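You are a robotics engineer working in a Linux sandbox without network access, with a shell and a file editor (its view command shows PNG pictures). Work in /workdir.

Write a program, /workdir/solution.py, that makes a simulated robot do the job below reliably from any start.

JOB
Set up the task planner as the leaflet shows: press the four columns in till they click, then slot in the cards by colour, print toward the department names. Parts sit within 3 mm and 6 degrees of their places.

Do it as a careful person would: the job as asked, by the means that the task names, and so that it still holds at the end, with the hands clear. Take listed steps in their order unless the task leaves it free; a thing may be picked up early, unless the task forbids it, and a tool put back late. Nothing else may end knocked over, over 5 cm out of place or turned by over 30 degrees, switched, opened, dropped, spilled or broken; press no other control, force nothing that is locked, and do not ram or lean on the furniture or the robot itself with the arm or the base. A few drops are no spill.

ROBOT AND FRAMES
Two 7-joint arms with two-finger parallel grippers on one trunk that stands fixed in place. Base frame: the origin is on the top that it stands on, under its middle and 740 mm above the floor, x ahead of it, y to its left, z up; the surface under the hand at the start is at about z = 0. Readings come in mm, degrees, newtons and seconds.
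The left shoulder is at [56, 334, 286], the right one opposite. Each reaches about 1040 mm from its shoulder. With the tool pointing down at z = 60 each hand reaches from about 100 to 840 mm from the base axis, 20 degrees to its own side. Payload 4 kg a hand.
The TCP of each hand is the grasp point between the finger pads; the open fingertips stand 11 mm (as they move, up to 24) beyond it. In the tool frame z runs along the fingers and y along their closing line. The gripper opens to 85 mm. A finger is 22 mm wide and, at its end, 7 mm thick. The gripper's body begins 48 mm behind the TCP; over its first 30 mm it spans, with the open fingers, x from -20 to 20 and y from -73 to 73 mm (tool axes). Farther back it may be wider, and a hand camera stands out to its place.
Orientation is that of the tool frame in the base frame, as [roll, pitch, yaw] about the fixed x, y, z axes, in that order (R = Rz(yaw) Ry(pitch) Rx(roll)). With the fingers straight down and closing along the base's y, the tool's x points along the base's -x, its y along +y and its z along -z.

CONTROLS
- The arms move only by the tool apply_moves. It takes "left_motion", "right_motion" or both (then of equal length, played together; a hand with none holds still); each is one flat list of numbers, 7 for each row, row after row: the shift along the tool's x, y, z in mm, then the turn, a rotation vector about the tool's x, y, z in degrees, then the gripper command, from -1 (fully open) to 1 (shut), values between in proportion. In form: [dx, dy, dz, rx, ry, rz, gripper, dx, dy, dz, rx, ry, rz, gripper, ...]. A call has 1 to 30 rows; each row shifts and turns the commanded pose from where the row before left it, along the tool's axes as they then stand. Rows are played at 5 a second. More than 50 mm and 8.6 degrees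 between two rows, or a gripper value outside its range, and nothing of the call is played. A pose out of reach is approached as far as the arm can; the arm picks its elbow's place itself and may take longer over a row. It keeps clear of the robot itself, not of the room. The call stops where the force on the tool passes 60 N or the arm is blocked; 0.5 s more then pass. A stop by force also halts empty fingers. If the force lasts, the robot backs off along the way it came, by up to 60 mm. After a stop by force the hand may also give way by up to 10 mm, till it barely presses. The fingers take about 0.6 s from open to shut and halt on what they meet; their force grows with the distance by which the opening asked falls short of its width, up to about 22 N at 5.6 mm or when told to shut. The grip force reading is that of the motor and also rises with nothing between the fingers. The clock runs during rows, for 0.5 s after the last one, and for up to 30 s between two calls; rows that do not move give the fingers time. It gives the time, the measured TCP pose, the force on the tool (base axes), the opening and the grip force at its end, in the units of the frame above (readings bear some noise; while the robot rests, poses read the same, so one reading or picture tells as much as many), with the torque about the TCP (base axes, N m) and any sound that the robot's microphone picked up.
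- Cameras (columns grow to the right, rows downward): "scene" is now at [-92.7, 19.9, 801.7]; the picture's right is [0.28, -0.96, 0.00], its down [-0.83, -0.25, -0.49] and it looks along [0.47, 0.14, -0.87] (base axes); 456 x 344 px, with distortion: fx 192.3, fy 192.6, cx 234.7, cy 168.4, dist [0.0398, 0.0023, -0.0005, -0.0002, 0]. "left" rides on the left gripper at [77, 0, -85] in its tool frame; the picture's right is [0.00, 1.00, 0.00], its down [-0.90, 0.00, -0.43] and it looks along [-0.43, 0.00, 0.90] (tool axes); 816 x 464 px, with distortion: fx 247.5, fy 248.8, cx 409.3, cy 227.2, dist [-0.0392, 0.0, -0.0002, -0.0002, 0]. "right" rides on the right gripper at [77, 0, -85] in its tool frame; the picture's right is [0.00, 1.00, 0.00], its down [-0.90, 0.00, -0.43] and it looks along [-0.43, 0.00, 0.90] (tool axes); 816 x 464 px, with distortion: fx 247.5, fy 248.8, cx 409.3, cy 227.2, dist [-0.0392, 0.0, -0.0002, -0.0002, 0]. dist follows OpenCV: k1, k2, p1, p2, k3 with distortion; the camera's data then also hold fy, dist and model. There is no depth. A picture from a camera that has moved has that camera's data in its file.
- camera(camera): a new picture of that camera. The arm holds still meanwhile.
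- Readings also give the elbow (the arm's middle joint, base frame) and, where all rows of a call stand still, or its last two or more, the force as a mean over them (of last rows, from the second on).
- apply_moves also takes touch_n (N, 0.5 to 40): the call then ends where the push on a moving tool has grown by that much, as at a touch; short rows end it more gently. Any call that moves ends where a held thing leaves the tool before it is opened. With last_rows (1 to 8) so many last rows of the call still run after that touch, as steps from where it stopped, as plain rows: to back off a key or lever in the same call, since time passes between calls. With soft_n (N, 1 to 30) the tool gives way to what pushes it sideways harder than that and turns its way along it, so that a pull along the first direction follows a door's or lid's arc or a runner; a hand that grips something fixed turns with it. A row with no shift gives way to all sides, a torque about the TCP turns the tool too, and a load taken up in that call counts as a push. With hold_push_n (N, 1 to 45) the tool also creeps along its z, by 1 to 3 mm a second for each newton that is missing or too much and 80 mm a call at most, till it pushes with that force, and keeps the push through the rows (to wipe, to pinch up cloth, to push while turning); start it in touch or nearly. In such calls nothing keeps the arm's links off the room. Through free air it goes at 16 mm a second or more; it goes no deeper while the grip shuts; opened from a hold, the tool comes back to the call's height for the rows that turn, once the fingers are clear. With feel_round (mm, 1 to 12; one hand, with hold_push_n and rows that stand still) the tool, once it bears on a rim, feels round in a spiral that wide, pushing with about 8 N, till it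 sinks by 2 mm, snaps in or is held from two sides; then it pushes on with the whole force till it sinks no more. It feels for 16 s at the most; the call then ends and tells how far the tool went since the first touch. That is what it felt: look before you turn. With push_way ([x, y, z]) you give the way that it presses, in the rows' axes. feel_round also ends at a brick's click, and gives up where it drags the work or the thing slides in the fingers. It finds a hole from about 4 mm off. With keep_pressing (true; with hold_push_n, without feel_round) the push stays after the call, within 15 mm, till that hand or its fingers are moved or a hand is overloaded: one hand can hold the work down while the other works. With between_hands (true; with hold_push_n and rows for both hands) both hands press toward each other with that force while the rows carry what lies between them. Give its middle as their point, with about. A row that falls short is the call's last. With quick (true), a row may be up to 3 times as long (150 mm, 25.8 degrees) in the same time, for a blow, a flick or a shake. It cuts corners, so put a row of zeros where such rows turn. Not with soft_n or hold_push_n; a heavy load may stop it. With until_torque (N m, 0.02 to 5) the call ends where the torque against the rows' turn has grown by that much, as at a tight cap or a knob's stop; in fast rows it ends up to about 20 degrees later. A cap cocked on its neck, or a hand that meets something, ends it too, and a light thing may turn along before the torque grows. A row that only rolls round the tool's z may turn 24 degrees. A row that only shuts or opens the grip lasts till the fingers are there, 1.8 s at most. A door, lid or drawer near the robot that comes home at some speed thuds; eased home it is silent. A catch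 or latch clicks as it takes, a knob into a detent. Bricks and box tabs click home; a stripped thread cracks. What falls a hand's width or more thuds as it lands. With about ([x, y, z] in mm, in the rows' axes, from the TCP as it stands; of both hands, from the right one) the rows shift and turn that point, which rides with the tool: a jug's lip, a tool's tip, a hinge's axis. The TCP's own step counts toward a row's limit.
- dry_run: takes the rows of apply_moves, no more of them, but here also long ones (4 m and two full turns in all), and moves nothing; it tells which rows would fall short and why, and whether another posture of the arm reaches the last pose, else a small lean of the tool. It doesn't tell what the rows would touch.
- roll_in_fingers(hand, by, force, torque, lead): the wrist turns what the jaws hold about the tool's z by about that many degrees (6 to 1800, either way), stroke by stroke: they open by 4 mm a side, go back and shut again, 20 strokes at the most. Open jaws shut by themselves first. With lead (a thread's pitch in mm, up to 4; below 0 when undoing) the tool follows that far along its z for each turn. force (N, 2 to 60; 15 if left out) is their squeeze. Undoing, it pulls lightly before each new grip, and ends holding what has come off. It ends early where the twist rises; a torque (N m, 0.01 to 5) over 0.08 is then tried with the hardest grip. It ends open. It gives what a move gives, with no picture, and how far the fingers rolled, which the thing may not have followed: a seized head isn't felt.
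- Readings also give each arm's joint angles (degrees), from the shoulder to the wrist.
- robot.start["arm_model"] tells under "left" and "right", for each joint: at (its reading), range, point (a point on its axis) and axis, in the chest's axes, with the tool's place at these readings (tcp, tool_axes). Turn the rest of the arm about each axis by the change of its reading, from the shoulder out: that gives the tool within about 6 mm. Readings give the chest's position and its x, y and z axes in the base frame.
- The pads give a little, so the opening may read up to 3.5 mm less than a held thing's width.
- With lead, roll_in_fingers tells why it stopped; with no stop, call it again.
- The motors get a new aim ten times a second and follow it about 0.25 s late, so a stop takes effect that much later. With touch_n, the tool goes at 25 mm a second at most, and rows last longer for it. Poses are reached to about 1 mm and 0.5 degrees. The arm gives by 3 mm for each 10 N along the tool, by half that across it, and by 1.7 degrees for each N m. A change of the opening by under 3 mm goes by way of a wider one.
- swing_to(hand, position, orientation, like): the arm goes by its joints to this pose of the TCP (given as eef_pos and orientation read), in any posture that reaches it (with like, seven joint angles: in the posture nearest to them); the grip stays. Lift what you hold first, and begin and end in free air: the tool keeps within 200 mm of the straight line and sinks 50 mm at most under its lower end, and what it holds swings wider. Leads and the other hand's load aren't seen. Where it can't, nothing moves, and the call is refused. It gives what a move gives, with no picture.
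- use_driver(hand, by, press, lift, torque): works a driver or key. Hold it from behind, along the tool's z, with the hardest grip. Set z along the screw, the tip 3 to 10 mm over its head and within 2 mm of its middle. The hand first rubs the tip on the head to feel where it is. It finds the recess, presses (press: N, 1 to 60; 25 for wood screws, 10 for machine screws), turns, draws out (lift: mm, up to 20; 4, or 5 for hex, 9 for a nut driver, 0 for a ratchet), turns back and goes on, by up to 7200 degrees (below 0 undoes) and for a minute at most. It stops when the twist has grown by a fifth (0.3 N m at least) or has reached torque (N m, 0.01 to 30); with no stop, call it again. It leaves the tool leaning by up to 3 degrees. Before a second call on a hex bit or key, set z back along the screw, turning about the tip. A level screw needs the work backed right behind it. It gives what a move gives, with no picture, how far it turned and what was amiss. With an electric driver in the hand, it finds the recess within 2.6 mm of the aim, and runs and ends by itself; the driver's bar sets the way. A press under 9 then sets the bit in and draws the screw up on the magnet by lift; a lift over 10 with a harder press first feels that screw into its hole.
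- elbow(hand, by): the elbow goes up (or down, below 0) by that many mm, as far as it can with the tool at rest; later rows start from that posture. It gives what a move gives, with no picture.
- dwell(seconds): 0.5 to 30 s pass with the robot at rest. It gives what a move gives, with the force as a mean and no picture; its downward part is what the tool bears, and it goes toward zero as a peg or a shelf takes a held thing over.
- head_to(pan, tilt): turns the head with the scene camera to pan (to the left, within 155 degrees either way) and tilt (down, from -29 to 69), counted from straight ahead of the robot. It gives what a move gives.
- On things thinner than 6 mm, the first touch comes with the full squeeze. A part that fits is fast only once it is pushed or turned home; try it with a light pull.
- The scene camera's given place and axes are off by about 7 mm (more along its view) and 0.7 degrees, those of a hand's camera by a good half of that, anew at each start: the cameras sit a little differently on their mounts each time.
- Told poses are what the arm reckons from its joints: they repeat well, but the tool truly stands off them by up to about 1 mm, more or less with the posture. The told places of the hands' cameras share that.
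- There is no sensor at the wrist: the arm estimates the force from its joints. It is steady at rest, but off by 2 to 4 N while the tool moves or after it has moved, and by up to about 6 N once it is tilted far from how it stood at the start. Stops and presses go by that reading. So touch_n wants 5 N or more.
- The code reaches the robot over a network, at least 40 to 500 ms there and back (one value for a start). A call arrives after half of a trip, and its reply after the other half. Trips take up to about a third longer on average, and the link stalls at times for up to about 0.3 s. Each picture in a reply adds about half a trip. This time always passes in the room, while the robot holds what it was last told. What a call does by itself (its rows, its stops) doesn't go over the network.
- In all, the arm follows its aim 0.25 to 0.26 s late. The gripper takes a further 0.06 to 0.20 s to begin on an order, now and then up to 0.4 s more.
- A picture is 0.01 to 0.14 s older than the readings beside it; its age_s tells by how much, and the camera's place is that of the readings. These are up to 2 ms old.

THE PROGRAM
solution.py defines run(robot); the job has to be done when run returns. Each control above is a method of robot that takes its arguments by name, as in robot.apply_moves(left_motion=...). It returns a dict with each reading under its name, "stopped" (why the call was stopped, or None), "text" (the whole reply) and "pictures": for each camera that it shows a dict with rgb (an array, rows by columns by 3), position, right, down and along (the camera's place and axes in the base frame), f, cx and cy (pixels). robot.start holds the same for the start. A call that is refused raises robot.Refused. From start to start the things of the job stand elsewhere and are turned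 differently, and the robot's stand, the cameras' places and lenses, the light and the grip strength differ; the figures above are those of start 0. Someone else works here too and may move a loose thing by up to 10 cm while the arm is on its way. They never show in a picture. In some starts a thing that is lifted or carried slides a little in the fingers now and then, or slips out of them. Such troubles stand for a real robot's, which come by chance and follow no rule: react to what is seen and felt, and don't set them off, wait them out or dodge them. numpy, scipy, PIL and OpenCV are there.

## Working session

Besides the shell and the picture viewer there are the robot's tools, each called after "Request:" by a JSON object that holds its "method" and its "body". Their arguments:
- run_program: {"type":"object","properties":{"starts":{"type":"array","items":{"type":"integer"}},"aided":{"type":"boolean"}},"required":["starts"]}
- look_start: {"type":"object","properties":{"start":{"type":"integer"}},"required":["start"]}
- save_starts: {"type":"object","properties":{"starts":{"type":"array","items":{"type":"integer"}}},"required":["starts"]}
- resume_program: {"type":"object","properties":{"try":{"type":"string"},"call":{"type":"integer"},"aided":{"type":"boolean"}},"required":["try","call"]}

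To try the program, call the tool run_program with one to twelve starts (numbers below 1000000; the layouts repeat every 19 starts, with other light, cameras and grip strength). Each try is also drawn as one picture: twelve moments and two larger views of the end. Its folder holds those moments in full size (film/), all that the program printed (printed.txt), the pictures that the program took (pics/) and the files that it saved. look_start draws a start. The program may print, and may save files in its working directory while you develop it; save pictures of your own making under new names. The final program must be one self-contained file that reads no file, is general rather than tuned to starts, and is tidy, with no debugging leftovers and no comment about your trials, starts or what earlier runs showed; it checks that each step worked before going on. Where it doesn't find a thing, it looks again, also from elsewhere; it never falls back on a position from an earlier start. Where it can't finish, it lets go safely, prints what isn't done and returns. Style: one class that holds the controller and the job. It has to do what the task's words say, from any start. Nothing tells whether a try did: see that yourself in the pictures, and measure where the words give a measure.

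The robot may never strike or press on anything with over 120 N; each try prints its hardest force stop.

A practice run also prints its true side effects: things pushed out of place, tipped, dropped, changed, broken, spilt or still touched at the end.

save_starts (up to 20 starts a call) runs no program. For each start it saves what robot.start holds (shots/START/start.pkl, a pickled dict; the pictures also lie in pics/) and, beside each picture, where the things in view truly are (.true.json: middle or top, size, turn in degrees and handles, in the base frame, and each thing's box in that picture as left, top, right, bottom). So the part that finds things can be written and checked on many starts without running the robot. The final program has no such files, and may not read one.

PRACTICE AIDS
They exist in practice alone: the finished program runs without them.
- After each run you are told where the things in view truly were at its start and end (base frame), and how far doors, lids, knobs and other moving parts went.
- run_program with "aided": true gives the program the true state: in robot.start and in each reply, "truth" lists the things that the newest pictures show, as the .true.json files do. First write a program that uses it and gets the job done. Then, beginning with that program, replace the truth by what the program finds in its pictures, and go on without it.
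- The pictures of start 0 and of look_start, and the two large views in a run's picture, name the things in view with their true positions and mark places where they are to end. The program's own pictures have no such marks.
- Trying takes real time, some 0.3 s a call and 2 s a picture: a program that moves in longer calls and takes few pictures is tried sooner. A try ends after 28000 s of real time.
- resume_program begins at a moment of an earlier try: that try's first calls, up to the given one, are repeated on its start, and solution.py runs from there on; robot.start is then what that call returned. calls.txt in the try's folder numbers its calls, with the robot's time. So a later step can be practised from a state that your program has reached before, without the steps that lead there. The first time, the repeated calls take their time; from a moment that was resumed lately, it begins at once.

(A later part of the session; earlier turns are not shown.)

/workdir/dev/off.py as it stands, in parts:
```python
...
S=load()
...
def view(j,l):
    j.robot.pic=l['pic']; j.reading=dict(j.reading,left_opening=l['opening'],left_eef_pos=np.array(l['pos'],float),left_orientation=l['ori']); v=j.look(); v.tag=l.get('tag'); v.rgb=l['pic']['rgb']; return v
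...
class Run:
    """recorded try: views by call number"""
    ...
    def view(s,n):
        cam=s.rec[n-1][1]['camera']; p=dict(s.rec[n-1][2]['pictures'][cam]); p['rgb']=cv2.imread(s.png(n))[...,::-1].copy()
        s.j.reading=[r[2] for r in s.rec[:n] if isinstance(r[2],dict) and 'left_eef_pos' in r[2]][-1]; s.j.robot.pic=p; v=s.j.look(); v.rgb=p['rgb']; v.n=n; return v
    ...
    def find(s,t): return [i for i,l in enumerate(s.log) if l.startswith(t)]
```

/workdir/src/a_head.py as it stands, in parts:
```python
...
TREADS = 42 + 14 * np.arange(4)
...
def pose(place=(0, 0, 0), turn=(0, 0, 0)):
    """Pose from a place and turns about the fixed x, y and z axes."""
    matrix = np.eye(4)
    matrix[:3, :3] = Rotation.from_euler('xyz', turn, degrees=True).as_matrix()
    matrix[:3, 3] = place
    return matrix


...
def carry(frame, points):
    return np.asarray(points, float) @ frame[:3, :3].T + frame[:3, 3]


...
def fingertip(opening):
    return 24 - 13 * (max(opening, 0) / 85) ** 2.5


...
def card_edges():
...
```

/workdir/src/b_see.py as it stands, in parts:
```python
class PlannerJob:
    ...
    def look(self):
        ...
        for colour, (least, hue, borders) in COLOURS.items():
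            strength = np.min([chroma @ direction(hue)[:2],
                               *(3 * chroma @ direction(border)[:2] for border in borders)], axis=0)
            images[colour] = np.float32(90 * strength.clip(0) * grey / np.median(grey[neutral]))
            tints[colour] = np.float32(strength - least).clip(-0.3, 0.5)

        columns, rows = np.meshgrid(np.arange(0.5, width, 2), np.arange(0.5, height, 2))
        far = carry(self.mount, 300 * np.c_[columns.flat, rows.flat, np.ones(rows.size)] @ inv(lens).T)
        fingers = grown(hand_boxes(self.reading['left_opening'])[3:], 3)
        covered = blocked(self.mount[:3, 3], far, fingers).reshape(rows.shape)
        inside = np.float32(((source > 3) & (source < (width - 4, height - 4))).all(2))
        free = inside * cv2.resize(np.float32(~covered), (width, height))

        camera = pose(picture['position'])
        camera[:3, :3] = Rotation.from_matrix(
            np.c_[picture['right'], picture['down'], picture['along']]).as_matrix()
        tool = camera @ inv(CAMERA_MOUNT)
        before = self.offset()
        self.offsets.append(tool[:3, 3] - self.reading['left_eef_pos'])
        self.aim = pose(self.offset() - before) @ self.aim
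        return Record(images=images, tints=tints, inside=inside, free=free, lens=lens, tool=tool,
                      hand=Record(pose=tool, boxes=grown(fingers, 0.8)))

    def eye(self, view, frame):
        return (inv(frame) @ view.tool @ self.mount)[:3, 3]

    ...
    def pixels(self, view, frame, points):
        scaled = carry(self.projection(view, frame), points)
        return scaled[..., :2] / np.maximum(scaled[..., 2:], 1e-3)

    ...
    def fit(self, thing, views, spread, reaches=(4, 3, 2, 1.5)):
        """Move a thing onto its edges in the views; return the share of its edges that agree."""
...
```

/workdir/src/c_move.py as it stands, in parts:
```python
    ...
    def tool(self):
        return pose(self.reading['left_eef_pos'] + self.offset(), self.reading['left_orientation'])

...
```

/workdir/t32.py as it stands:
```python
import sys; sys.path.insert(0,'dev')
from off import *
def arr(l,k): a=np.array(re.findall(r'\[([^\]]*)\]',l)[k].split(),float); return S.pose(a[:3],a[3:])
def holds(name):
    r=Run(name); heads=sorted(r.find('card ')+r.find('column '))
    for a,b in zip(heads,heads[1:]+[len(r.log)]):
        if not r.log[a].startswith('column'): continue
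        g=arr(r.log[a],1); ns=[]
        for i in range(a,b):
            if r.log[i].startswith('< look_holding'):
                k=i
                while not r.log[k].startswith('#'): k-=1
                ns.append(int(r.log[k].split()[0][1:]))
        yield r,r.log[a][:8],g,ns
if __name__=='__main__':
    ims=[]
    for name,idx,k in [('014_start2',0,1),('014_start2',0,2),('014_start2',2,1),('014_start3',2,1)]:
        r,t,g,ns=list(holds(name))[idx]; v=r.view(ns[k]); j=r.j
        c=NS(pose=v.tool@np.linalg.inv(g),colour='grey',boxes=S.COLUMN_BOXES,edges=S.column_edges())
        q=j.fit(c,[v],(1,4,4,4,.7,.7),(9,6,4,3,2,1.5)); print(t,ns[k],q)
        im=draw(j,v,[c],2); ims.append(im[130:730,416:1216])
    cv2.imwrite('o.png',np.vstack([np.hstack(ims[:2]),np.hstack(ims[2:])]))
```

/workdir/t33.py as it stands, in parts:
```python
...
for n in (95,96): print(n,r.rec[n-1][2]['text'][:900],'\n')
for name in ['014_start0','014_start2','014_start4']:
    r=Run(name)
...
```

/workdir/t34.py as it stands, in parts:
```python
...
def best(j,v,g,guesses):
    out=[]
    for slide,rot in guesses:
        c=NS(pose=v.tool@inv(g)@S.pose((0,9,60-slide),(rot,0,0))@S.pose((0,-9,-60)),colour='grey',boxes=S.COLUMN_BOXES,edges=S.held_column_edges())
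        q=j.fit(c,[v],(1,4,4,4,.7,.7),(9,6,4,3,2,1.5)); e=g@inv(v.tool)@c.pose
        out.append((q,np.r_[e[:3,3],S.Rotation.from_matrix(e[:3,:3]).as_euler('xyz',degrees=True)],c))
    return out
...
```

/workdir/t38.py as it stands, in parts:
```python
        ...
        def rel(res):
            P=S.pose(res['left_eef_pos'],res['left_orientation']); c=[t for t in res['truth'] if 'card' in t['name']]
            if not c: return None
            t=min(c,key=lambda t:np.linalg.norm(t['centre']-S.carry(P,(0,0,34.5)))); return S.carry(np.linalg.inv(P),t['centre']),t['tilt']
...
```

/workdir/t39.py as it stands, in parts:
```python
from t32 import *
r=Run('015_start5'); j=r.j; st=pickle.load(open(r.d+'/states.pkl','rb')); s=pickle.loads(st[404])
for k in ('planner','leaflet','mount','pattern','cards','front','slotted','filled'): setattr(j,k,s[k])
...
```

View /workdir/o.png

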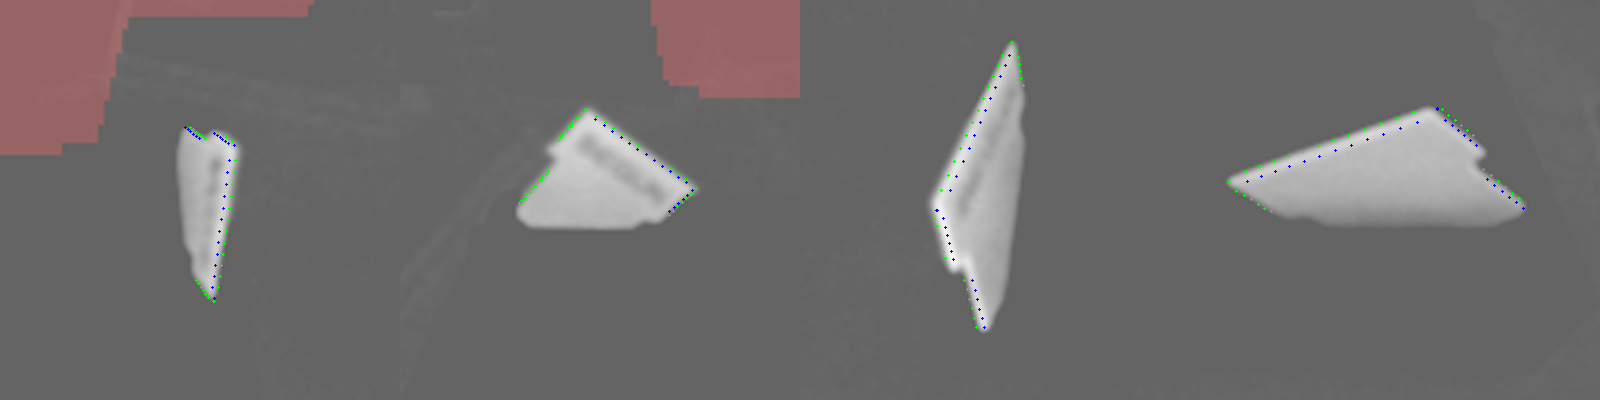

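```bash
cd /workdir && sed -i 's/(8, 5, 3, 2, 1.5)) - 0.15, card)/(8, 5, 3, 2, 1.5)) - 0.25, card)/' src/b_see.py && cat > t40.py <<'E'
from t32 import *
inv=np.linalg.inv
names=['014_start0','014_start1','014_start2','014_start3','014_start4','015_start4','015_start5','015_start13','015_start15']
# column grips: how deep the column reaches between the fingers, and the opening read
for name in names[4:]:
    r=Run(name); heads=sorted(r.find('card ')+r.find('column '))
    for a,b in zip(heads,heads[1:]):
        if not r.log[a].startswith('column'): continue
        g=arr(r.log[a],1); pts=np.array([(0,y,S.TREADS[min(3,int((y+58)//29))]) for y in np.arange(-58,58.1,.5)]); q=S.carry(inv(g),pts); d=S.fingertip(56)-q[:,2]
        o=[r.rec[int(r.log[i-1].split()[0][1:])-1][2]['left_opening'] for i in r.find('< pick') if a<i<b]
        if d[abs(q[:,0])<20].max()>36: print(name,r.log[a][:8],S.Rotation.from_matrix(g[:3,:3]).as_euler('xyz',degrees=True)[1:].round(),[round(d[abs(q[:,0])<w].max()) for w in (8,14,20)],o)
rows=[]
for name in names:
    r=Run(name); j=r.j; heads=sorted(r.find('card ')+r.find('column ')); out=[]
    for a,b in zip(heads,heads[1:]+[len(r.log)]):
        if not r.log[a].startswith('card') or 'None' in r.log[a]: continue
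        sh=[i for i in r.find('short') if a<i<b]; pr=[i for i in r.find('pressed') if a<i<b]; si=[i for i in r.find('< sight True') if a<i<b]
        if not (sh and pr and si): continue
        P=arr(r.log[a],0); g=arr(r.log[a],1); k=si[-1]
        while not r.log[k].startswith('#'): k-=1
        v=r.view(int(r.log[k].split()[0][1:])); c=NS(pose=P,colour=r.log[si[-1]-1].split()[1],boxes=S.CARD_BOXES,edges=S.card_edges())
        q=j.fit(c,[v],(3,5,.1,.1,.1,1),(7,4,3,2)); dx=(inv(P)@c.pose)[0,3]
        n=int(r.log[sh[0]-1].split()[0][1:]); before=r.rec[n-2][2]; after=r.rec[int(r.log[pr[0]+1].split()[0][1:])-1][2]
        C=S.pose(before['left_eef_pos'],before['left_orientation'])@inv(g)
        near=lambda res,p: min((np.array(t['centre']) for t in res['truth'] if 'card' in t['name']),key=lambda x:np.linalg.norm(x-p),default=p+99)
        p0=near(before,S.carry(C,(0,0,-29))); p1=near(after,S.carry(C,(0,0,-29-45)))
        if np.linalg.norm((p0-p1)[:2])>6: continue
        out.append(((p0-p1)@C[:3,0],dx,np.sign(g[0,3]*0+g[0,0]),len(sh)>1))
    o=np.array(out); rows.append(o); print(name,len(o),'err mean %.1f sd %.1f'%(o[:,0].mean(),o[:,0].std()),'dx mean %.1f sd %.1f'%(o[:,1].mean(),o[:,1].std()),'resid mean %.1f sd %.1f'%((o[:,0]-o[:,1]).mean(),(o[:,0]-o[:,1]).std()),'side',o[:,2].mean().round(1),'misses',o[o[:,3]>0,:2].round(1).tolist())
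o=np.vstack(rows); print('rms',np.sqrt((o[:,0]**2).mean()),np.sqrt(((o[:,0]-o[:,1])**2).mean()),np.sqrt(((o[:,0]-o[:,1]/2)**2).mean()),np.linalg.lstsq(o[:,1:3],o[:,0],rcond=None)[0])
E
python3 t40.py 2>&1 | cut -c1-200
```

```text
015_start4 column 0 [ -5. -90.] [27, 27, 42] [56.1]
015_start5 column 3 [-35. -90.] [46, 50, 53] [72.8, 72.0]
015_start5 column 2 [-35. -90.] [40, 40, 40] [55.9]
015_start13 column 1 [ 5. 90.] [27, 27, 42] [56.0]
015_start13 column 0 [ 5. 90.] [27, 27, 42] [56.0]
015_start15 column 0 [40. 90.] [41, 41, 41] [55.9]
015_start15 column 1 [ 5. 90.] [27, 27, 42] [55.9]
014_start0 15 err mean -0.1 sd 0.7 dx mean -0.1 sd 0.7 resid mean 0.0 sd 1.1 side 0.1 misses [[-1.9, -0.4], [-0.8, -1.3]]
014_start1 15 err mean -0.3 sd 0.8 dx mean -0.4 sd 0.8 resid mean 0.1 sd 1.4 side 0.3 misses []
014_start2 15 err mean -0.4 sd 1.5 dx mean -0.9 sd 0.6 resid mean 0.5 sd 1.5 side 1.0 misses [[-5.3, -1.4]]
014_start3 15 err mean 0.3 sd 0.8 dx mean -0.8 sd 0.5 resid mean 1.1 sd 0.8 side 1.0 misses []
014_start4 14 err mean -0.2 sd 1.1 dx mean 0.3 sd 0.5 resid mean -0.5 sd 1.1 side -0.9 misses []
015_start4 15 err mean -0.2 sd 1.3 dx mean 0.2 sd 0.8 resid mean -0.5 sd 0.9 side -0.7 misses [[-3.6, -1.5]]
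015_start5 14 err mean -0.0 sd 0.8 dx mean -0.7 sd 0.6 resid mean 0.7 sd 1.0 side 1.0 misses []
015_start13 15 err mean -0.2 sd 1.0 dx mean -0.8 sd 0.7 resid mean 0.6 sd 0.9 side 1.0 misses [[-3.1, -2.5]]
015_start15 15 err mean 0.0 sd 0.6 dx mean -0.6 sd 0.5 resid mean 0.6 sd 0.8 side 1.0 misses []
rms 1.0361554286620087 1.2192785895929146 1.0424234046928071 [0.55 0.38]
```

```bash
cd /workdir && cat > t41.py <<'E'
from t32 import *
ims=[]
for name in ['015_start5','015_start13']:
    r=Run(name); best=[]
    for n in r.cams[:40]:
        v=r.view(n); u=r.j.pixels(v,np.eye(4),np.array([[0,0,0.],[0,0,250.]]))
        if (u>(30,10)).all() and (u<(786,454)).all(): best.append((n,v,u))
    for n,v,u in best[:1]:
        im=v.rgb[...,::-1].copy()
        for z in range(0,500,50):
            p=r.j.pixels(v,np.eye(4),np.array([[0,0,float(z)]]))[0].astype(int); cv2.circle(im,tuple(p.tolist()),3,(0,0,255),-1)
        ims.append(im[::-1,::-1]); print(name,n,v.tool[:3,3])
cv2.imwrite('o.png',np.hstack(ims))
E
python3 t41.py
```

```text
015_start5 44 [ 290.01 -113.48  197.74]
015_start13 44 [295.56 -69.61 197.84]
```

```bash
cd /workdir && cat mk.sh && cat src/a_head.py
```

```text
cat src/[a-y]_*.py src/z_dev.py > solution.py; python3 -m pyflakes solution.py 2>/dev/null; python3 -c "import ast;ast.parse(open('solution.py').read())"; wc -l solution.py
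"""Set up the task planner: click the columns into the base, then slot in the cards.

The left arm does the work and finds everything with its own camera. Lengths are in mm and
angles in degrees. A pose is a 4 x 4 matrix; a box is [x0, x1, y0, y1, z0, z1].

Frames of the things:
  base     on the table under the middle of the pockets, x along the names, y away from them
  column   in the middle of its foot, y toward the high end
  card     in the middle of its top edge, print toward -y
  leaflet  in the middle of its lower edge, y up the sheet, z out of the printed side
"""
from collections import Counter
from functools import cache
from itertools import product
from types import SimpleNamespace as Record

import cv2
import numpy as np
from numpy.linalg import inv, norm
from scipy.optimize import linear_sum_assignment
from scipy.spatial.transform import Rotation

X, Y, Z = np.eye(3)

POCKETS = (np.arange(4) - 1.5) * 72
POCKET_FLOOR = 8
SLOTS = (np.arange(4) - 1.5) * 29
TREADS = 42 + 14 * np.arange(4)
CARD_LENGTH = 58
CARD_HEAD = 23.5
CARD_TOP_IN_RACK = 65

BASE_BOXES = [[-147.4, 147.4, -92.8, 65.7, 0, 7.8], [-144.3, 144.3, -64.1, -59.5, 0, 15.5],
              [-144.3, 144.3, 59.5, 64.1, 0, 15.5], [-144.3, -137.4, -59.5, 59.5, 0, 16],
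              [137.4, 144.3, -59.5, 59.5, 0, 16]]
COLUMN_BOXES = [[-28, 28, y - 14.5, 58, 0, z] for y, z in zip(SLOTS, TREADS)]
CARD_BOXES = [[-x, x, -1, 1, -z, 0] for x, z in ((25, CARD_HEAD), (20, 54), (17.3, CARD_LENGTH))]
RACK_BOX = [-36, 36, -17, 17, -CARD_TOP_IN_RACK, -24]
LEAFLET_BOX = [-212, 212, 0, 310, -140, 0]

# What the flat things look like, as patches (x0, x1, y0, y1, brightness) painted in turn.
BASE_PRINT = [(-160, 160, -105, 80, 1), (-147, 147, -93, 66, 0.3), (-144, 144, -90, -66, 1.1)]
NAME_PRINT = [(-159, 159, -103, -60, 1), (-147, 147, -93, -50, 0.3), (-144, 144, -90, -66, 1.1),
              *((*span, -84, -72, 0.65) for span in ((-116, -100), (-50, -22), (9, 63), (81, 135)))]
LEAFLET_PRINT = [(-208, 208, 30, 306, 1), *((*patch, 0.4) for patch in (
    (-203, 9, 283, 302), (102, 195, 132, 143), (-202, -193, 254, 276), (-100, -88, 254, 276),
    (1, 13, 254, 276), (101, 114, 254, 276), (-201, -189, 122, 143), (-100, -88, 122, 143),
    (-193, -113, 188, 210), (-88, -10, 178, 222), (16, 89, 210, 228), (115, 187, 208, 225),
    (-189, -114, 70, 88), (-88, -15, 63, 85), (13, 90, 60, 100), (105, 194, 50, 96)))]

# Where the leaflet's picture of the finished planner shows the card of each pocket and row.
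LEAFLET_CARDS = np.array([[(18.8 + 19.8 * pocket + 1.65 * row, 77.5 - 2.15 * pocket + 8.2 * row, 0)
                           for row in range(4)] for pocket in range(4)])

# Each colour in the plane of log(red / green), log(blue / green): its least strength, its hue, and
# the inward normals of the borders that part it from the other colours.
COLOURS = {'red': (0.27, -10, (45,)), 'yellow': (0.42, -100, (-15, -135)),
           'green': (0.19, -135, (-175, -70)), 'blue': (0.13, 155, (120,))}

TRAVEL_HEIGHT = 135
CARD_GRIP = 18.5

# Shifts along the base's x and y at which a part is offered in turn till it goes in.
COLUMN_NUDGES = [(0, 0), (0, 0), (0, 1.2), (0, -1.2), (1, 0), (-1, 0), (0, 2.4), (0, -2.4)]
CARD_NUDGES = [(0, 0), (2, 0), (-2, 0), (0, 1.2), (0, -1.2), (0, 0), (4, 0), (-4, 0), (6, 0), (-6, 0)]


def pose(place=(0, 0, 0), turn=(0, 0, 0)):
    """Pose from a place and turns about the fixed x, y and z axes."""
    matrix = np.eye(4)
    matrix[:3, :3] = Rotation.from_euler('xyz', turn, degrees=True).as_matrix()
    matrix[:3, 3] = place
    return matrix


def pointing_down(place, heading, tilt=0):
    """Tool pose with the camera facing the heading and the fingers tilted toward it."""
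    return pose(place, (0, 180 - tilt, heading))


def raised(frame, height):
    return pose(height * Z) @ frame


def carry(frame, points):
    return np.asarray(points, float) @ frame[:3, :3].T + frame[:3, 3]


def direction(angle):
    return np.array([np.cos(np.radians(angle)), np.sin(np.radians(angle)), 0])


def bearing(vector):
    return np.degrees(np.arctan2(vector[1], vector[0]))


def turn_between(first, second):
    return Rotation.from_matrix(first[:3, :3].T @ second[:3, :3]).as_rotvec(degrees=True)


def distance(first, second):
    return norm(first[:3, 3] - second[:3, 3])


def grown(boxes, margin):
    return np.asarray(boxes, float) + np.array([-margin, margin] * 3)


def shifted(boxes, shift):
    return (np.asarray(boxes, float) + np.repeat(shift, 2)).tolist()


def gap(frame_a, boxes_a, frame_b, boxes_b):
    """Lower bound of the distance between two sets of boxes, below 0 where they overlap."""
    frame = inv(frame_a) @ frame_b
    turn = frame[:3, :3]
    axes = np.vstack([np.eye(3), turn.T, np.cross(np.eye(3)[:, None], turn.T).reshape(9, 3)])
    axes = axes[norm(axes, axis=1) > 1e-3]
    axes /= norm(axes, axis=1, keepdims=True)
    a, b = np.reshape(boxes_a, (-1, 3, 2)), np.reshape(boxes_b, (-1, 3, 2))
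    apart = abs((a.mean(2)[:, None] - carry(frame, b.mean(2))) @ axes.T)
    sizes = (np.ptp(a, axis=2) @ abs(axes).T)[:, None] + np.ptp(b, axis=2) @ abs(axes @ turn).T
    return (apart - sizes / 2).max(2).min()


def blocked(eye, points, boxes):
    """Tell for each point whether one of the boxes lies between it and the eye."""
    rays = np.where(points == eye, 1e-9, points - eye)
    low, high = (np.reshape(boxes, (-1, 1, 3, 2)).transpose(3, 0, 1, 2) - eye) / rays
    enter, leave = np.minimum(low, high).max(2), np.maximum(low, high).min(2)
    return ((enter < leave) & (leave > 0) & (enter < 1)).any(0)


def sample(image, pixels):
    spots = pixels.clip(-9, 9999).astype(np.float32).reshape(len(pixels), -1, 2)
    return cv2.remap(image, spots, None, cv2.INTER_CUBIC).reshape(pixels.shape[:-1])


def solve(errors, guess, spread, scale):
    """Robust least squares for values that are expected within their spread of zero."""
    prior = 1 / np.square(spread)
    for _ in range(4):
        error = errors(guess)
        slope = np.array([errors(guess + 1e-3 * step) - error for step in np.eye(len(guess))]) * 1e3
        weighted = slope / (1 + (error / scale) ** 2)
        guess = guess - np.linalg.solve(weighted @ slope.T + np.diag(prior),
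                                        weighted @ error + prior * guess)
    return guess


def fingertip(opening):
    return 24 - 13 * (max(opening, 0) / 85) ** 2.5


def hand_boxes(opening):
    """Hull of the hand in the tool frame: wrist, body and camera first, then the fingers."""
    half, tip = opening / 2, fingertip(opening)
    link, body = min(half + 46, 74), max(half + 32, 68)
    boxes = [[-55, 55, -50, 50, -330, -150], [-40, 40, -63, 63, -150, -76],
             [-60, 105, -49, 49, -126, -73], [-21, 21, -body, body, -95, tip - 71],
             [-21, 21, -link, link, tip - 71, tip - 57]]
    for side, (x, thickness, top, end) in product(
            (-1, 1), ((15, 32, 57, 42), (11.5, 12.3, 42, 6), (11, 7, 6, 0))):
        boxes.append([-x, x, *sorted((side * half, side * (half + thickness))),
                      tip - top, tip - end])
    return boxes


def edge(start, end, count, bright=0, facing=0, outline=0):
    """Points along an edge, each with its direction, brighter side and side it shows from.

    An edge with outline 1 or -1 counts only where the background lies on its bright or dark side.
    """
    along = np.subtract(end, start) / norm(np.subtract(end, start))
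    traits = np.r_[along, np.zeros(3) + bright, np.zeros(3) + facing, outline]
    return np.c_[np.linspace(start, end, count + 2)[1:-1], np.tile(traits, (count, 1))]


def base_edges():
    edges = [edge((-144.2, -90, 9.5), (144.2, -90, 9.5), 50, Y),
             edge((-144.2, -65.6, 9.5), (144.2, -65.6, 9.5), 50, -Y),
             edge((-144.3, -64.1, 15.5), (144.3, -64.1, 15.5), 40, -Y, Y),
             edge((-144.3, 64.1, 15.5), (144.3, 64.1, 15.5), 50, Y, -Y, 1),
             edge((-147.4, -92.8, 9.9), (147.4, -92.8, 9.9), 40, -Y, Y, 1),
             edge((-147.4, 65.7, 9.9), (147.4, 65.7, 9.9), 40, Y, -Y, 1)]
    for s in (-1, 1):
        edges += [edge((s * 144.2, -90, 9.5), (s * 144.2, -65.6, 9.5), 8, -s * X),
                  edge((s * 144.3, -59.5, 16), (s * 144.3, 59.5, 16), 25, s * X, -s * X, 1),
                  edge((s * 147.4, -92.8, 9.9), (s * 147.4, 65.7, 9.9), 30, s * X, -s * X, 1)]
        for x in POCKETS:
            edges += [edge((x + s * 29.35, -59.5, 16), (x + s * 29.35, 59.5, 16), 20, s * X, -s * X),
                      edge((x - 29.35, s * 59.5, 15.5), (x + 29.35, s * 59.5, 15.5), 10, s * Y, -s * Y)]
    return np.vstack(edges)


def column_edges():
    edges = [edge((-28, 58, TREADS[3]), (28, 58, TREADS[3]), 12, -Y, Y)]
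    for y, z in zip(SLOTS, TREADS):
        edges.append(edge((-28, y - 14.5, z), (28, y - 14.5, z), 12, Y, -Y))
        for s in (-1, 1):
            side = (s * 28, y - 14.5, z), (s * 28, y + 14.5, z)
            edges += [edge(*side, 6, -s * X, s * X), edge(*side, 6, 0, -s * X),
                      edge((-20, y + s * 1.85, z - 0.7), (20, y + s * 1.85, z - 0.7), 12, s * Y),
                      edge((s * 20.7, y - 0.3, z - 0.7), (s * 20.7, y + 0.3, z - 0.7), 2, s * X)]
    for s in (-1, 1):
        edges += [edge((s * 28, -58, 0), (s * 28, 58, 0), 12, 0, s * X),
                  edge((-28, s * 58, 0), (28, s * 58, 0), 8, 0, s * Y)]
    return np.vstack(edges)


def held_column_edges():
    """The edges of a column with its upright corners, which tell how it hangs in the hand."""
    return np.vstack([column_edges(), *(
        edge((s * 28, y, 0), (s * 28, y, z), z // 4, 0, -s * X)
        for s in (-1, 1) for y, z in ((-58, TREADS[0]), (58, TREADS[3])))])


def card_edges():
    edges = []
    for s in (-1, 1):
        edges += [edge((-24, s, 0), (24, s, 0), 12, -s * Y - Z, 0, -1),
                  edge((s * 25, -0.3, 0), (s * 25, 0.3, 0), 2, -s * X - Z, 0, -1)]
        edges += [edge((s * 25, t, 0), (s * 25, t, -19), 6, -s * X - t * Y, 0, -1) for t in (-1, 1)]
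    return np.vstack(edges)


def askew_card(place, side):
    """A card that has dropped back into its place of the rack with only one corner."""
    frame = place.pose @ pose((7 * side, 0, -11), (0, 42 * side, 0)) @ pose(CARD_LENGTH / 2 * Z)
    tongue = [edge((s * 20, t, -28), (s * 20, t, -54), 6, -s * X - t * Y, 0, -1)
              for s, t in product((-1, 1), repeat=2)]
    return Record(pose=frame, colour=place.colour, boxes=CARD_BOXES, width=2,
                  edges=np.vstack([card_edges(), *tongue]))


def held_card_edges():
    """The two faces of a card as the hand that holds it sees them, end on."""
    return np.vstack([edge((s * 25, t, -8), (s * 25, t, -CARD_HEAD), 6, -t * Y)
                      for s, t in product((-1, 1), repeat=2)]
                     + [edge((s * 20, t, -38), (s * 20, t, -54), 4, -t * Y)
                        for s, t in product((-1, 1), repeat=2)])


def column_grasps():
    """Ways to hold a column across its width, as (awkwardness, tool pose in its frame)."""
    spots = ((9, 44, 0), (13, 51, 3), (28, 56, 6), (-14, 36, 9), (13, 56, 10), (43, 64, 12))
    return [(abs(tilt) / 4 + cost + (heading < 0) * 3,
             pointing_down((0, y, z), heading, tilt) @ pose(-fingertip(56) * Z))
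            for y, z, cost in spots
            for heading in (90, -90) for tilt in range(-50, 51, 5)]


def card_grasps():
    """Ways to hold a card by its head, with the lowest corner of the fingers CARD_GRIP down."""
    return [(abs(tilt) / 4, pointing_down((11 * abs(direction(tilt)[1]) - CARD_GRIP) * Z, heading, tilt)
             @ pose(-fingertip(2) * Z)) for heading in (0, 180) for tilt in range(-50, 51, 5)]


def column_seat(pocket):
    return pose((POCKETS[pocket], 0, POCKET_FLOOR))


def card_seat(pocket, row):
    return column_seat(pocket) @ pose((0, SLOTS[row], TREADS[row] + CARD_HEAD))


CAMERA_MOUNT = pose((77, 0, -84.4), (-25.5, 0, 90))
```

```bash
cd /workdir && cat src/b_see.py
```

```text
class PlannerJob:
    """Controller of the left arm, and the job that it does."""

    def __init__(self, robot):
        self.robot = robot
        self.reading = robot.start
        self.mount = CAMERA_MOUNT
        self.offsets = []
        self.aim = self.tool()
        self.opening = 85
        self.clicks = 0

        arm = robot.start['arm_model']['left']
        points = np.array(arm['point']) @ robot.start['chest axes'] + robot.start['chest position']
        self.shoulder = np.r_[points[0, :2], points[1, 2]]
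        self.links = norm(np.diff([*points[1::2], self.aim[:3, 3]], axis=0), axis=1)
        self.limits = np.array(arm['range'])[:, 1]
        self.fixtures = [Record(pose=pose(self.shoulder, (0, 0, angle)),
                                boxes=[[-48, 48, -20, 20, -300, 50]]) for angle in (0, 45, 90, 135)]

        self.planner = None
        self.leaflet = None
        self.columns = []
        self.cards = []
        self.rack = []
        self.front = np.zeros(3)
        self.pattern = {}
        self.filled = []
        self.slotted = []
        self.not_home = []
        self.load = None

    def things(self):
        """Everything whose place is known and that is not in the hand."""
        found = [self.planner, self.leaflet, *self.columns, *self.cards, *self.rack, *self.fixtures]
        lifted = self.load and self.load.thing
        return [thing for thing in found if thing and thing is not lifted]

    def open_slots(self):
        """The slots that still want a card, from the top row down."""
        return sorted(set(self.pattern) - set(self.slotted), key=lambda slot: (-slot[1], slot[0]))

    # ---------------------------------------------------------------- pictures

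    def look(self):
        """Take a picture; return it undistorted, as a grey image and one image for each colour."""
        picture = self.robot.camera(camera='left')['pictures']['left']
        lens = np.array([[picture['f'], 0, picture['cx']], [0, picture['fy'], picture['cy']],
                         [0, 0, 1]])
        height, width = picture['rgb'].shape[:2]
        source = cv2.initUndistortRectifyMap(lens, np.array(picture['dist']), None, lens,
                                             (width, height), cv2.CV_32FC2)[0]
        rgb = cv2.remap(picture['rgb'].astype(np.float32), source, None, cv2.INTER_CUBIC)
        rgb = cv2.GaussianBlur(rgb, (0, 0), 0.6).clip(0) + 4
        grey = rgb.mean(2)
        chroma = np.log(rgb[..., ::2] / rgb[..., 1:2])
        neutral = (grey >= np.percentile(grey, 60)) & (abs(chroma).max(2) < 0.25)
        chroma -= np.median(chroma[neutral], axis=0)
        images, tints = {'grey': grey}, {}
        for colour, (least, hue, borders) in COLOURS.items():
            strength = np.min([chroma @ direction(hue)[:2],
                               *(3 * chroma @ direction(border)[:2] for border in borders)], axis=0)
            images[colour] = np.float32(90 * strength.clip(0) * grey / np.median(grey[neutral]))
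            tints[colour] = np.float32(strength - least).clip(-0.3, 0.5)

        columns, rows = np.meshgrid(np.arange(0.5, width, 2), np.arange(0.5, height, 2))
        far = carry(self.mount, 300 * np.c_[columns.flat, rows.flat, np.ones(rows.size)] @ inv(lens).T)
        fingers = grown(hand_boxes(self.reading['left_opening'])[3:], 3)
        covered = blocked(self.mount[:3, 3], far, fingers).reshape(rows.shape)
        inside = np.float32(((source > 3) & (source < (width - 4, height - 4))).all(2))
        free = inside * cv2.resize(np.float32(~covered), (width, height))

        camera = pose(picture['position'])
        camera[:3, :3] = Rotation.from_matrix(
            np.c_[picture['right'], picture['down'], picture['along']]).as_matrix()
        tool = camera @ inv(CAMERA_MOUNT)
        before = self.offset()
        self.offsets.append(tool[:3, 3] - self.reading['left_eef_pos'])
        self.aim = pose(self.offset() - before) @ self.aim
        return Record(images=images, tints=tints, inside=inside, free=free, lens=lens, tool=tool,
                      hand=Record(pose=tool, boxes=grown(fingers, 0.8)))

    def eye(self, view, frame):
        return (inv(frame) @ view.tool @ self.mount)[:3, 3]

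    def projection(self, view, frame):
        return view.lens @ (inv(view.tool @ self.mount) @ frame)[:3]

    def pixels(self, view, frame, points):
        scaled = carry(self.projection(view, frame), points)
        return scaled[..., :2] / np.maximum(scaled[..., 2:], 1e-3)

    def visible(self, view, thing, points):
        seen = sample(view.inside, self.pixels(view, thing.pose, points)) > 0.95
        others = [other for other in self.things() + [self.load] if other and other is not thing]
        for other in [thing, view.hand, *others]:
            seen &= ~blocked(self.eye(view, other.pose), carry(inv(other.pose) @ thing.pose, points),
                             grown(other.boxes, -0.8))
        return seen

    def rectify(self, view, image, frame, area, cell):
        """Lay an image on the xy plane of a frame; return it and how well each cell is seen."""
        xs, ys = np.arange(*area[:2], cell), np.arange(*area[2:], cell)[:, None]
        warp = self.projection(view, frame)[:, [0, 1, 3]] @ [[cell, 0, area[0]], [0, cell, area[2]],
                                                             [0, 0, 1]]
        flat, free = (cv2.warpPerspective(layer, warp, (xs.size, ys.size), flags=cv2.WARP_INVERSE_MAP
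                                          | cv2.INTER_LINEAR) for layer in (image, view.free))
        ahead = warp[2, 0] * np.arange(xs.size) + warp[2, 1] * np.arange(ys.size)[:, None] + warp[2, 2]
        x, y, z = self.eye(view, frame)
        steep = max(z, 0) ** 2 / ((xs - x) ** 2 + (ys - y) ** 2 + z ** 2)
        return flat, (free > 0.95) * (ahead > 0) * steep ** 3

    def find_print(self, views, frames, patches, reach, cell):
        """Find a pattern of (x0, x1, y0, y1, brightness) patches in the plane of one of the frames."""
        x0, x1, y0, y1 = patches[0][:4]
        xs, ys = np.arange(x0, x1, cell), np.arange(y0, y1, cell)[:, None]
        template = np.zeros((ys.size, xs.size), np.float32)
        for left, right, low, high, brightness in patches:
            share = ((np.minimum(xs - left, right - xs) / cell + 0.5).clip(0, 1)
                     * (np.minimum(ys - low, high - ys) / cell + 0.5).clip(0, 1))
            template += (share * (brightness - template)) if template.any() else brightness
        images = [cv2.GaussianBlur(view.images['grey'], (0, 0), cell / 3) for view in views]
        area = (x0 - reach[0], x1 + reach[0], y0 - reach[1], y1 + reach[1])
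        best = (-1, None)
        for frame in frames:
            flats, weights = map(np.array, zip(*(self.rectify(view, image, frame, area, cell)
                                                 for view, image in zip(views, images))))
            usual = (flats * weights).sum() / (weights.sum() + 1e-9)
            mosaic = ((flats * weights).sum(0) + 1e-3 * usual) / (weights.sum(0) + 1e-3)
            mosaic[::2, ::2] += 10
            scores = cv2.matchTemplate(mosaic.astype(np.float32), template, cv2.TM_CCOEFF_NORMED)
            _, score, _, spot = cv2.minMaxLoc(scores)
            if score > best[0]:
                best = score, frame @ pose([*(np.multiply(spot, cell) - reach), 0])
        return best

    def match_edges(self, view, thing, reach):
        """Look for the edges of a thing within reach pixels of where they are expected."""
        points, _, bright, facing, outline = np.split(thing.edges, [3, 6, 9, 12], axis=1)
        eye = self.eye(view, thing.pose)
        shows = ((eye - points) * facing).sum(1) >= 0.12 * norm(eye - points, axis=1) * facing.any(1)
        beyond = eye + 3 * (points + 0.5 * outline * bright + 0.05 * Z - eye)
        shows &= ~(outline.any(1) & blocked(eye, beyond, thing.boxes))
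        points, along, bright = np.split(thing.edges[shows & self.visible(view, thing, points), :9],
                                         3, axis=1)
        spots = self.pixels(view, thing.pose, points)
        if not len(spots):
            return Record(view=view, points=points, spots=spots, normals=spots, tried=0)
        tangents = self.pixels(view, thing.pose, points + along) - spots
        tangents /= norm(tangents, axis=1, keepdims=True) + 1e-9
        normals = tangents[:, ::-1] * (-1, 1)
        signs = np.sign(((self.pixels(view, thing.pose, points + bright) - spots) * normals).sum(1))
        steps = np.arange(-reach - 1, reach + 1.1, 0.5)
        lines = spots[:, None] + steps[:, None] * normals[:, None]
        profile = np.mean([sample(view.images[thing.colour], lines + side * tangents[:, None])
                           for side in (-1.5, -0.5, 0.5, 1.5)], axis=0)
        slope = profile[:, 2:] - profile[:, :-2]
        slope = np.where(bright.any(1, keepdims=True), slope * signs[:, None], abs(slope))
        before, here, after, steps = slope[:, :-2], slope[:, 1:-1], slope[:, 2:], steps[2:-2]
        merit = here * ((here > before) & (here >= after)) * (1 - 0.5 * (steps / reach) ** 2)
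        found = merit.max(1) > 1.5
        peak = np.flatnonzero(found), merit.argmax(1)[found]
        places = steps[peak[1]] + 0.25 * (before - after)[peak] / (before - 2 * here + after)[peak]
        return Record(view=view, points=points[found], tried=len(points),
                      spots=spots[found] + places[:, None] * normals[found],
                      normals=normals[found] * np.minimum(here[peak] / 8, 1)[:, None])

    def misfit(self, matches, frame):
        return np.concatenate([((self.pixels(match.view, frame, match.points) - match.spots)
                                * match.normals).sum(1) for match in matches])

    def fit(self, thing, views, spread, reaches=(4, 3, 2, 1.5)):
        """Move a thing onto its edges in the views; return the share of its edges that agree."""
        start, change = thing.pose, np.zeros(6)
        for reach in reaches:
            matches = [self.match_edges(view, thing, reach) for view in views]
            change = solve(lambda x: self.misfit(matches, start @ pose(x[:3], x[3:])),
                           change, spread, max(0.3, reach / 6))
            thing.pose = start @ pose(change[:3], change[3:])
        agreeing = (abs(self.misfit(matches, thing.pose)) < (0.6 if thing.colour == 'grey' else 1)).sum()
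        return agreeing / max(sum(match.tried for match in matches), min(len(thing.edges) / 8, 60))

    # ---------------------------------------------------------------- finding things

    def find_base(self, views):
        """Find the base by its name strip: anywhere at first, later near its last place."""
        if self.filled:
            frame, reach, turns = raised(self.planner.pose, 10), 150, range(-45, 46, 3)
        else:
            middle = np.mean([view.tool[:3, 3] for view in views], axis=0) * (1, 1, 0) + 10 * Z
            _, frame = self.find_print(views, [pose(middle, (0, 0, yaw)) for yaw in range(0, 360, 10)],
                                       BASE_PRINT, (600, 600), 6)
            reach, turns = 21, [*range(-8, 9, 2), *range(172, 189, 2)]
        score, frame = self.find_print(views, [frame @ pose(turn=(0, 0, yaw)) for yaw in turns],
                                       NAME_PRINT, (reach, reach), 3)
        if score < 0.55:
            return False
        self.planner = self.planner or Record(boxes=list(BASE_BOXES), edges=base_edges(), colour='grey')
        self.planner.pose = raised(frame, -10)
        nearest = min(views, key=lambda view: distance(view.tool, frame))
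        return self.fit(self.planner, [nearest], (8, 8, 2, 0.2, 0.2, 3), (8, 5, 3, 2)) > 0.6

    def calibrate(self, views):
        """Find how the camera truly sits on the hand from views of the base from all sides."""
        base, start, matches = self.planner, self.planner.pose, []
        for view in views:
            base.pose = start
            if self.fit(base, [view], (8, 8, 5, 0.5, 0.5, 2), (12, 8, 5, 3, 2)) > 0.5:
                matches.append(self.match_edges(view, base, 2))

        def errors(x):
            self.mount = CAMERA_MOUNT @ pose(x[:3], x[3:6])
            base.pose = pose((*start[:2, 3] + x[6:8], 0), (0, 0, bearing(start[:, 0]) + x[8]))
            return self.misfit(matches, base.pose)

        if len(matches) < 4:
            return False
        values = np.zeros(9)
        for scale in (10, 2, 0.5, 0.3):
            values = solve(errors, values, (4, 4, 4, 0.5, 0.5, 0.5, 20, 20, 10), scale)
            errors(values)
            if scale < 1:
                matches = [self.match_edges(match.view, base, 1.5) for match in matches]
        return self.fit(base, views, (1, 1, 0.1, 0.01, 0.01, 0.5), (1.5,)) > 0.6

    def find_leaflet(self, views):
        """Find the leaning leaflet by the layout of its pictures."""
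        sheet = pose(turn=(60, 0, -90))
        stands = [pose((x, self.planner.pose[1, 3], 0), (0, 0, yaw))
                  for x, yaw in product(range(340, 680, 20), range(-30, 31, 6))]
        views = sorted(views, key=lambda view: distance(view.tool, self.planner.pose))[:4]
        for reach, cell in (((320, 0), 8), ((20, 0), 4), ((8, 0), 2)):
            score, frame = self.find_print(views, [stand @ sheet for stand in stands],
                                           LEAFLET_PRINT, reach, cell)
            stands = [frame @ inv(sheet) @ pose((x * cell, 0, 0), (0, 0, yaw * cell))
                      for x, yaw in product((-1.5, -0.75, 0, 0.75, 1.5), (-0.5, -0.25, 0, 0.25, 0.5))]
        self.leaflet = Record(pose=frame, boxes=[LEAFLET_BOX]) if score > 0.4 else None
        return self.leaflet is not None

    def read_leaflet(self, view):
        """Read the colour for each slot from the picture of the finished planner."""
        best = -np.inf
        for x, y in product(np.arange(-8, 9), repeat=2):
            points = LEAFLET_CARDS[:, :, None] + [(x + side, y, 0) for side in (-4, -2, 0, 2, 4)]
            spots = self.pixels(view, self.leaflet.pose, points)
            tints = np.array([sample(view.tints[colour], spots).clip(-0.1, 0.1).mean(2)
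                              for colour in COLOURS])
            if tints.max(0).sum() > best:
                best = tints.max(0).sum()
                self.pattern = {slot: list(COLOURS)[tints[:, slot[0], slot[1]].argmax()]
                                for slot in np.ndindex(4, 4) if tints[:, slot[0], slot[1]].max() > -0.02}

    def spot_cards(self, views):
        """Return the upright cards that show as a coloured line at two heights in the rack."""
        area, cell, cards = (70, 700, -500, 900), 1.25, []
        for colour in COLOURS:
            votes, total = 0, 0.02
            for view in views:
                (low, seen_low), (high, seen_high) = (
                    self.rectify(view, view.tints[colour], pose((CARD_TOP_IN_RACK - depth) * Z),
                                 area, cell) for depth in (17, 4))
                weight = np.minimum(seen_low, seen_high)
                votes, total = votes + weight * (np.minimum(low, high) > 0), total + weight
            lines = cv2.dilate(np.uint8(votes > 0.5 * total), np.ones((3, 3)))
            for contour in cv2.findContours(lines, cv2.RETR_EXTERNAL, cv2.CHAIN_APPROX_SIMPLE)[0]:
                middle, (length, width), yaw = cv2.minAreaRect(contour)
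                if length < width:
                    length, width, yaw = width, length, yaw + 90
                if 34 < length * cell < 62 and width * cell < 16:
                    place = *(np.multiply(middle, cell) + area[::2]), CARD_TOP_IN_RACK
                    cards.append(Record(pose=pose(place, (0, 0, yaw)), colour=colour,
                                        boxes=CARD_BOXES, edges=card_edges(), width=2))
        return [card for card in cards if all(
            gap(card.pose, CARD_BOXES, other.pose, other.boxes) > 3
            for other in (self.planner, self.leaflet))]

    def ink(self, card, views, side):
        """Tell how strongly the brightness varies along the middle of one face of a card."""
        xs = np.arange(-20, 20.1)
        points = np.array([[(x, side, z) for x in xs] for z in (-14, -11.5, -9)])
        amounts, weights = [0], [1e-6]
        for view in views:
            eye = self.eye(view, card.pose)
            slant = side * eye[1] / norm(eye)
            if slant > 0.25 and self.visible(view, card, points[0]).all():
                grey = sample(view.images['grey'], self.pixels(view, card.pose, points))
                lines = np.log(grey.clip(1)).T
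                amounts.append((lines - np.vander(xs, 3) @ np.polyfit(xs, lines, 2)).std())
                weights.append((slant / norm(eye)) ** 2 * 1e4)
        return np.average(amounts, weights=weights) if len(amounts) > 1 else np.nan

    def find_cards(self, views):
        """Find the cards in the rack, upright or askew, and the side on which each is printed."""
        self.cards = self.spot_cards(views)
        fits = [(self.fit(card, views, (4, 4, 0.5, 0.1, 0.1, 4)), card) for card in self.cards]
        askew = [askew_card(place, side) for place in self.rack for side in (-1, 1)]
        fits += [(self.fit(card, views, (4, 3, 4, 6, 6, 3), (8, 5, 3, 2, 1.5)) - 0.25, card)
                 for card in askew]
        self.cards = []
        for share, card in sorted(fits, key=lambda fit: -fit[0]):
            if share > 0.35 and all(gap(card.pose, CARD_BOXES[1], other.pose, CARD_BOXES[1]) > 2
                                    for other in self.cards):
                self.cards.append(card)
        fronts = [np.nan_to_num(self.ink(card, views, -1) - self.ink(card, views, 1))
                  * -card.pose[:3, 1] for card in self.cards]
        if self.pattern and self.cards:
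            self.front = (self.front + np.mean(fronts, axis=0)) / 2
        for card, front in zip(self.cards, fronts):
            if (front + self.front) @ card.pose[:3, 1] > 0:
                card.pose = card.pose @ pose(turn=(0, 0, 180))
            if card.pose[2, 2] > 0.99 and all(distance(card.pose, place.pose) > 12 for place in self.rack):
                self.rack.append(Record(pose=card.pose, colour=card.colour, boxes=[RACK_BOX]))

    def find_rack(self, views):
        self.find_cards(views)
        return len(self.cards) > 5

    def dark_lines(self, view):
        """Return the ends of the thin dark lines in a view, as rays from the camera."""
        grey = view.images['grey']
        around = cv2.morphologyEx(grey, cv2.MORPH_CLOSE,
                                  cv2.getStructuringElement(cv2.MORPH_ELLIPSE, (11, 11)))
        darkness, ends = (around - grey) / (around + 6) * view.free, []
        for level in (0.2, 0.35):
            for contour in cv2.findContours(np.uint8(darkness > level), cv2.RETR_LIST,
                                            cv2.CHAIN_APPROX_NONE)[0]:
                if 20 < len(contour) < 260:
                    points = contour[:, 0] - contour.mean((0, 1))
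                    _, extent, (along, _) = np.linalg.svd(points, full_matrices=False)
                    if extent[0] > 3.5 * extent[1]:
                        ends.append([(*contour.mean((0, 1)) + along * reach, 1)
                                     for reach in np.sort(points @ along)[[0, -1]]])
        return np.reshape(ends, (-1, 2, 3)) @ inv(self.projection(view, pose())[:, :3]).T

    def slot_contrast(self, view, column):
        """Tell how dark the four slots of a column look; NaN for those that the view can't show."""
        points = np.array([[[(x, y + side, z) for side in (-6, -2.4, -1.2, 0, 1.2, 2.4, 6)]
                            for x in (-16, -8, 0, 8, 16)] for y, z in zip(SLOTS, TREADS)])
        spots = self.pixels(view, column.pose, points)
        grey = sample(view.images['grey'], spots).mean(1)
        tread = grey[:, [0, -1]].min(1)
        eye = self.eye(view, column.pose)
        corners, sight = points[:, ::4, ::6].reshape(-1, 3), eye - points[:, 2, 3]
        seen = (sample(view.free, spots[:, ::4, ::6]).min((1, 2)) > 0.95)
        seen &= ~blocked(eye, corners + 0.2 * Z, COLUMN_BOXES).reshape(4, 4).any(1)
        seen &= sight[:, 2] > 0.6 * norm(sight, axis=1)
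        return np.where(seen, (tread - grey[:, 1:-1].min(1)) / (abs(tread) + 6), np.nan)

    def find_columns(self, views):
        """Find the loose columns by their four dark slots."""
        self.columns, guesses, edges = [], [], column_edges()
        for view in views:
            eye, rays = self.eye(view, pose()), self.dark_lines(view)
            rays = rays[(rays[..., 2] < -0.4).all(1)]
            for y, z in zip(SLOTS, TREADS):
                for first, last in eye + rays * (z + 4 - eye[2]) / rays[..., 2:]:
                    for flip in (0, 180) if abs(norm(last - first) - 41) < 8 else ():
                        frame = pose((first + last) / 2, (0, 0, bearing(last - first) + flip))
                        column = Record(pose=frame @ pose((0, -y, -z)), boxes=COLUMN_BOXES,
                                        edges=edges, colour='grey', width=56)
                        contrast = self.slot_contrast(view, column)
                        if (contrast > 0.15).sum() >= 3 and not (contrast < 0.05).any():
                            contrast = np.array([self.slot_contrast(other, column) for other in views])
                            guesses.append((np.nansum(contrast.clip(0, 0.3) - 0.1), column))
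        for _, column in sorted(guesses, key=lambda guess: -guess[0]):
            if all(gap(column.pose, COLUMN_BOXES, other.pose, other.boxes) > -6
                   for other in self.things()):
                near = sorted(views, key=lambda view: norm(self.eye(view, column.pose)))[:3]
                if self.fit(column, near, (6, 6, 3, 2, 2, 4), (5, 3, 2, 1.5)) > 0.65:
                    self.columns.append(column)
        return len(self.columns) + len(self.filled) == 4
```

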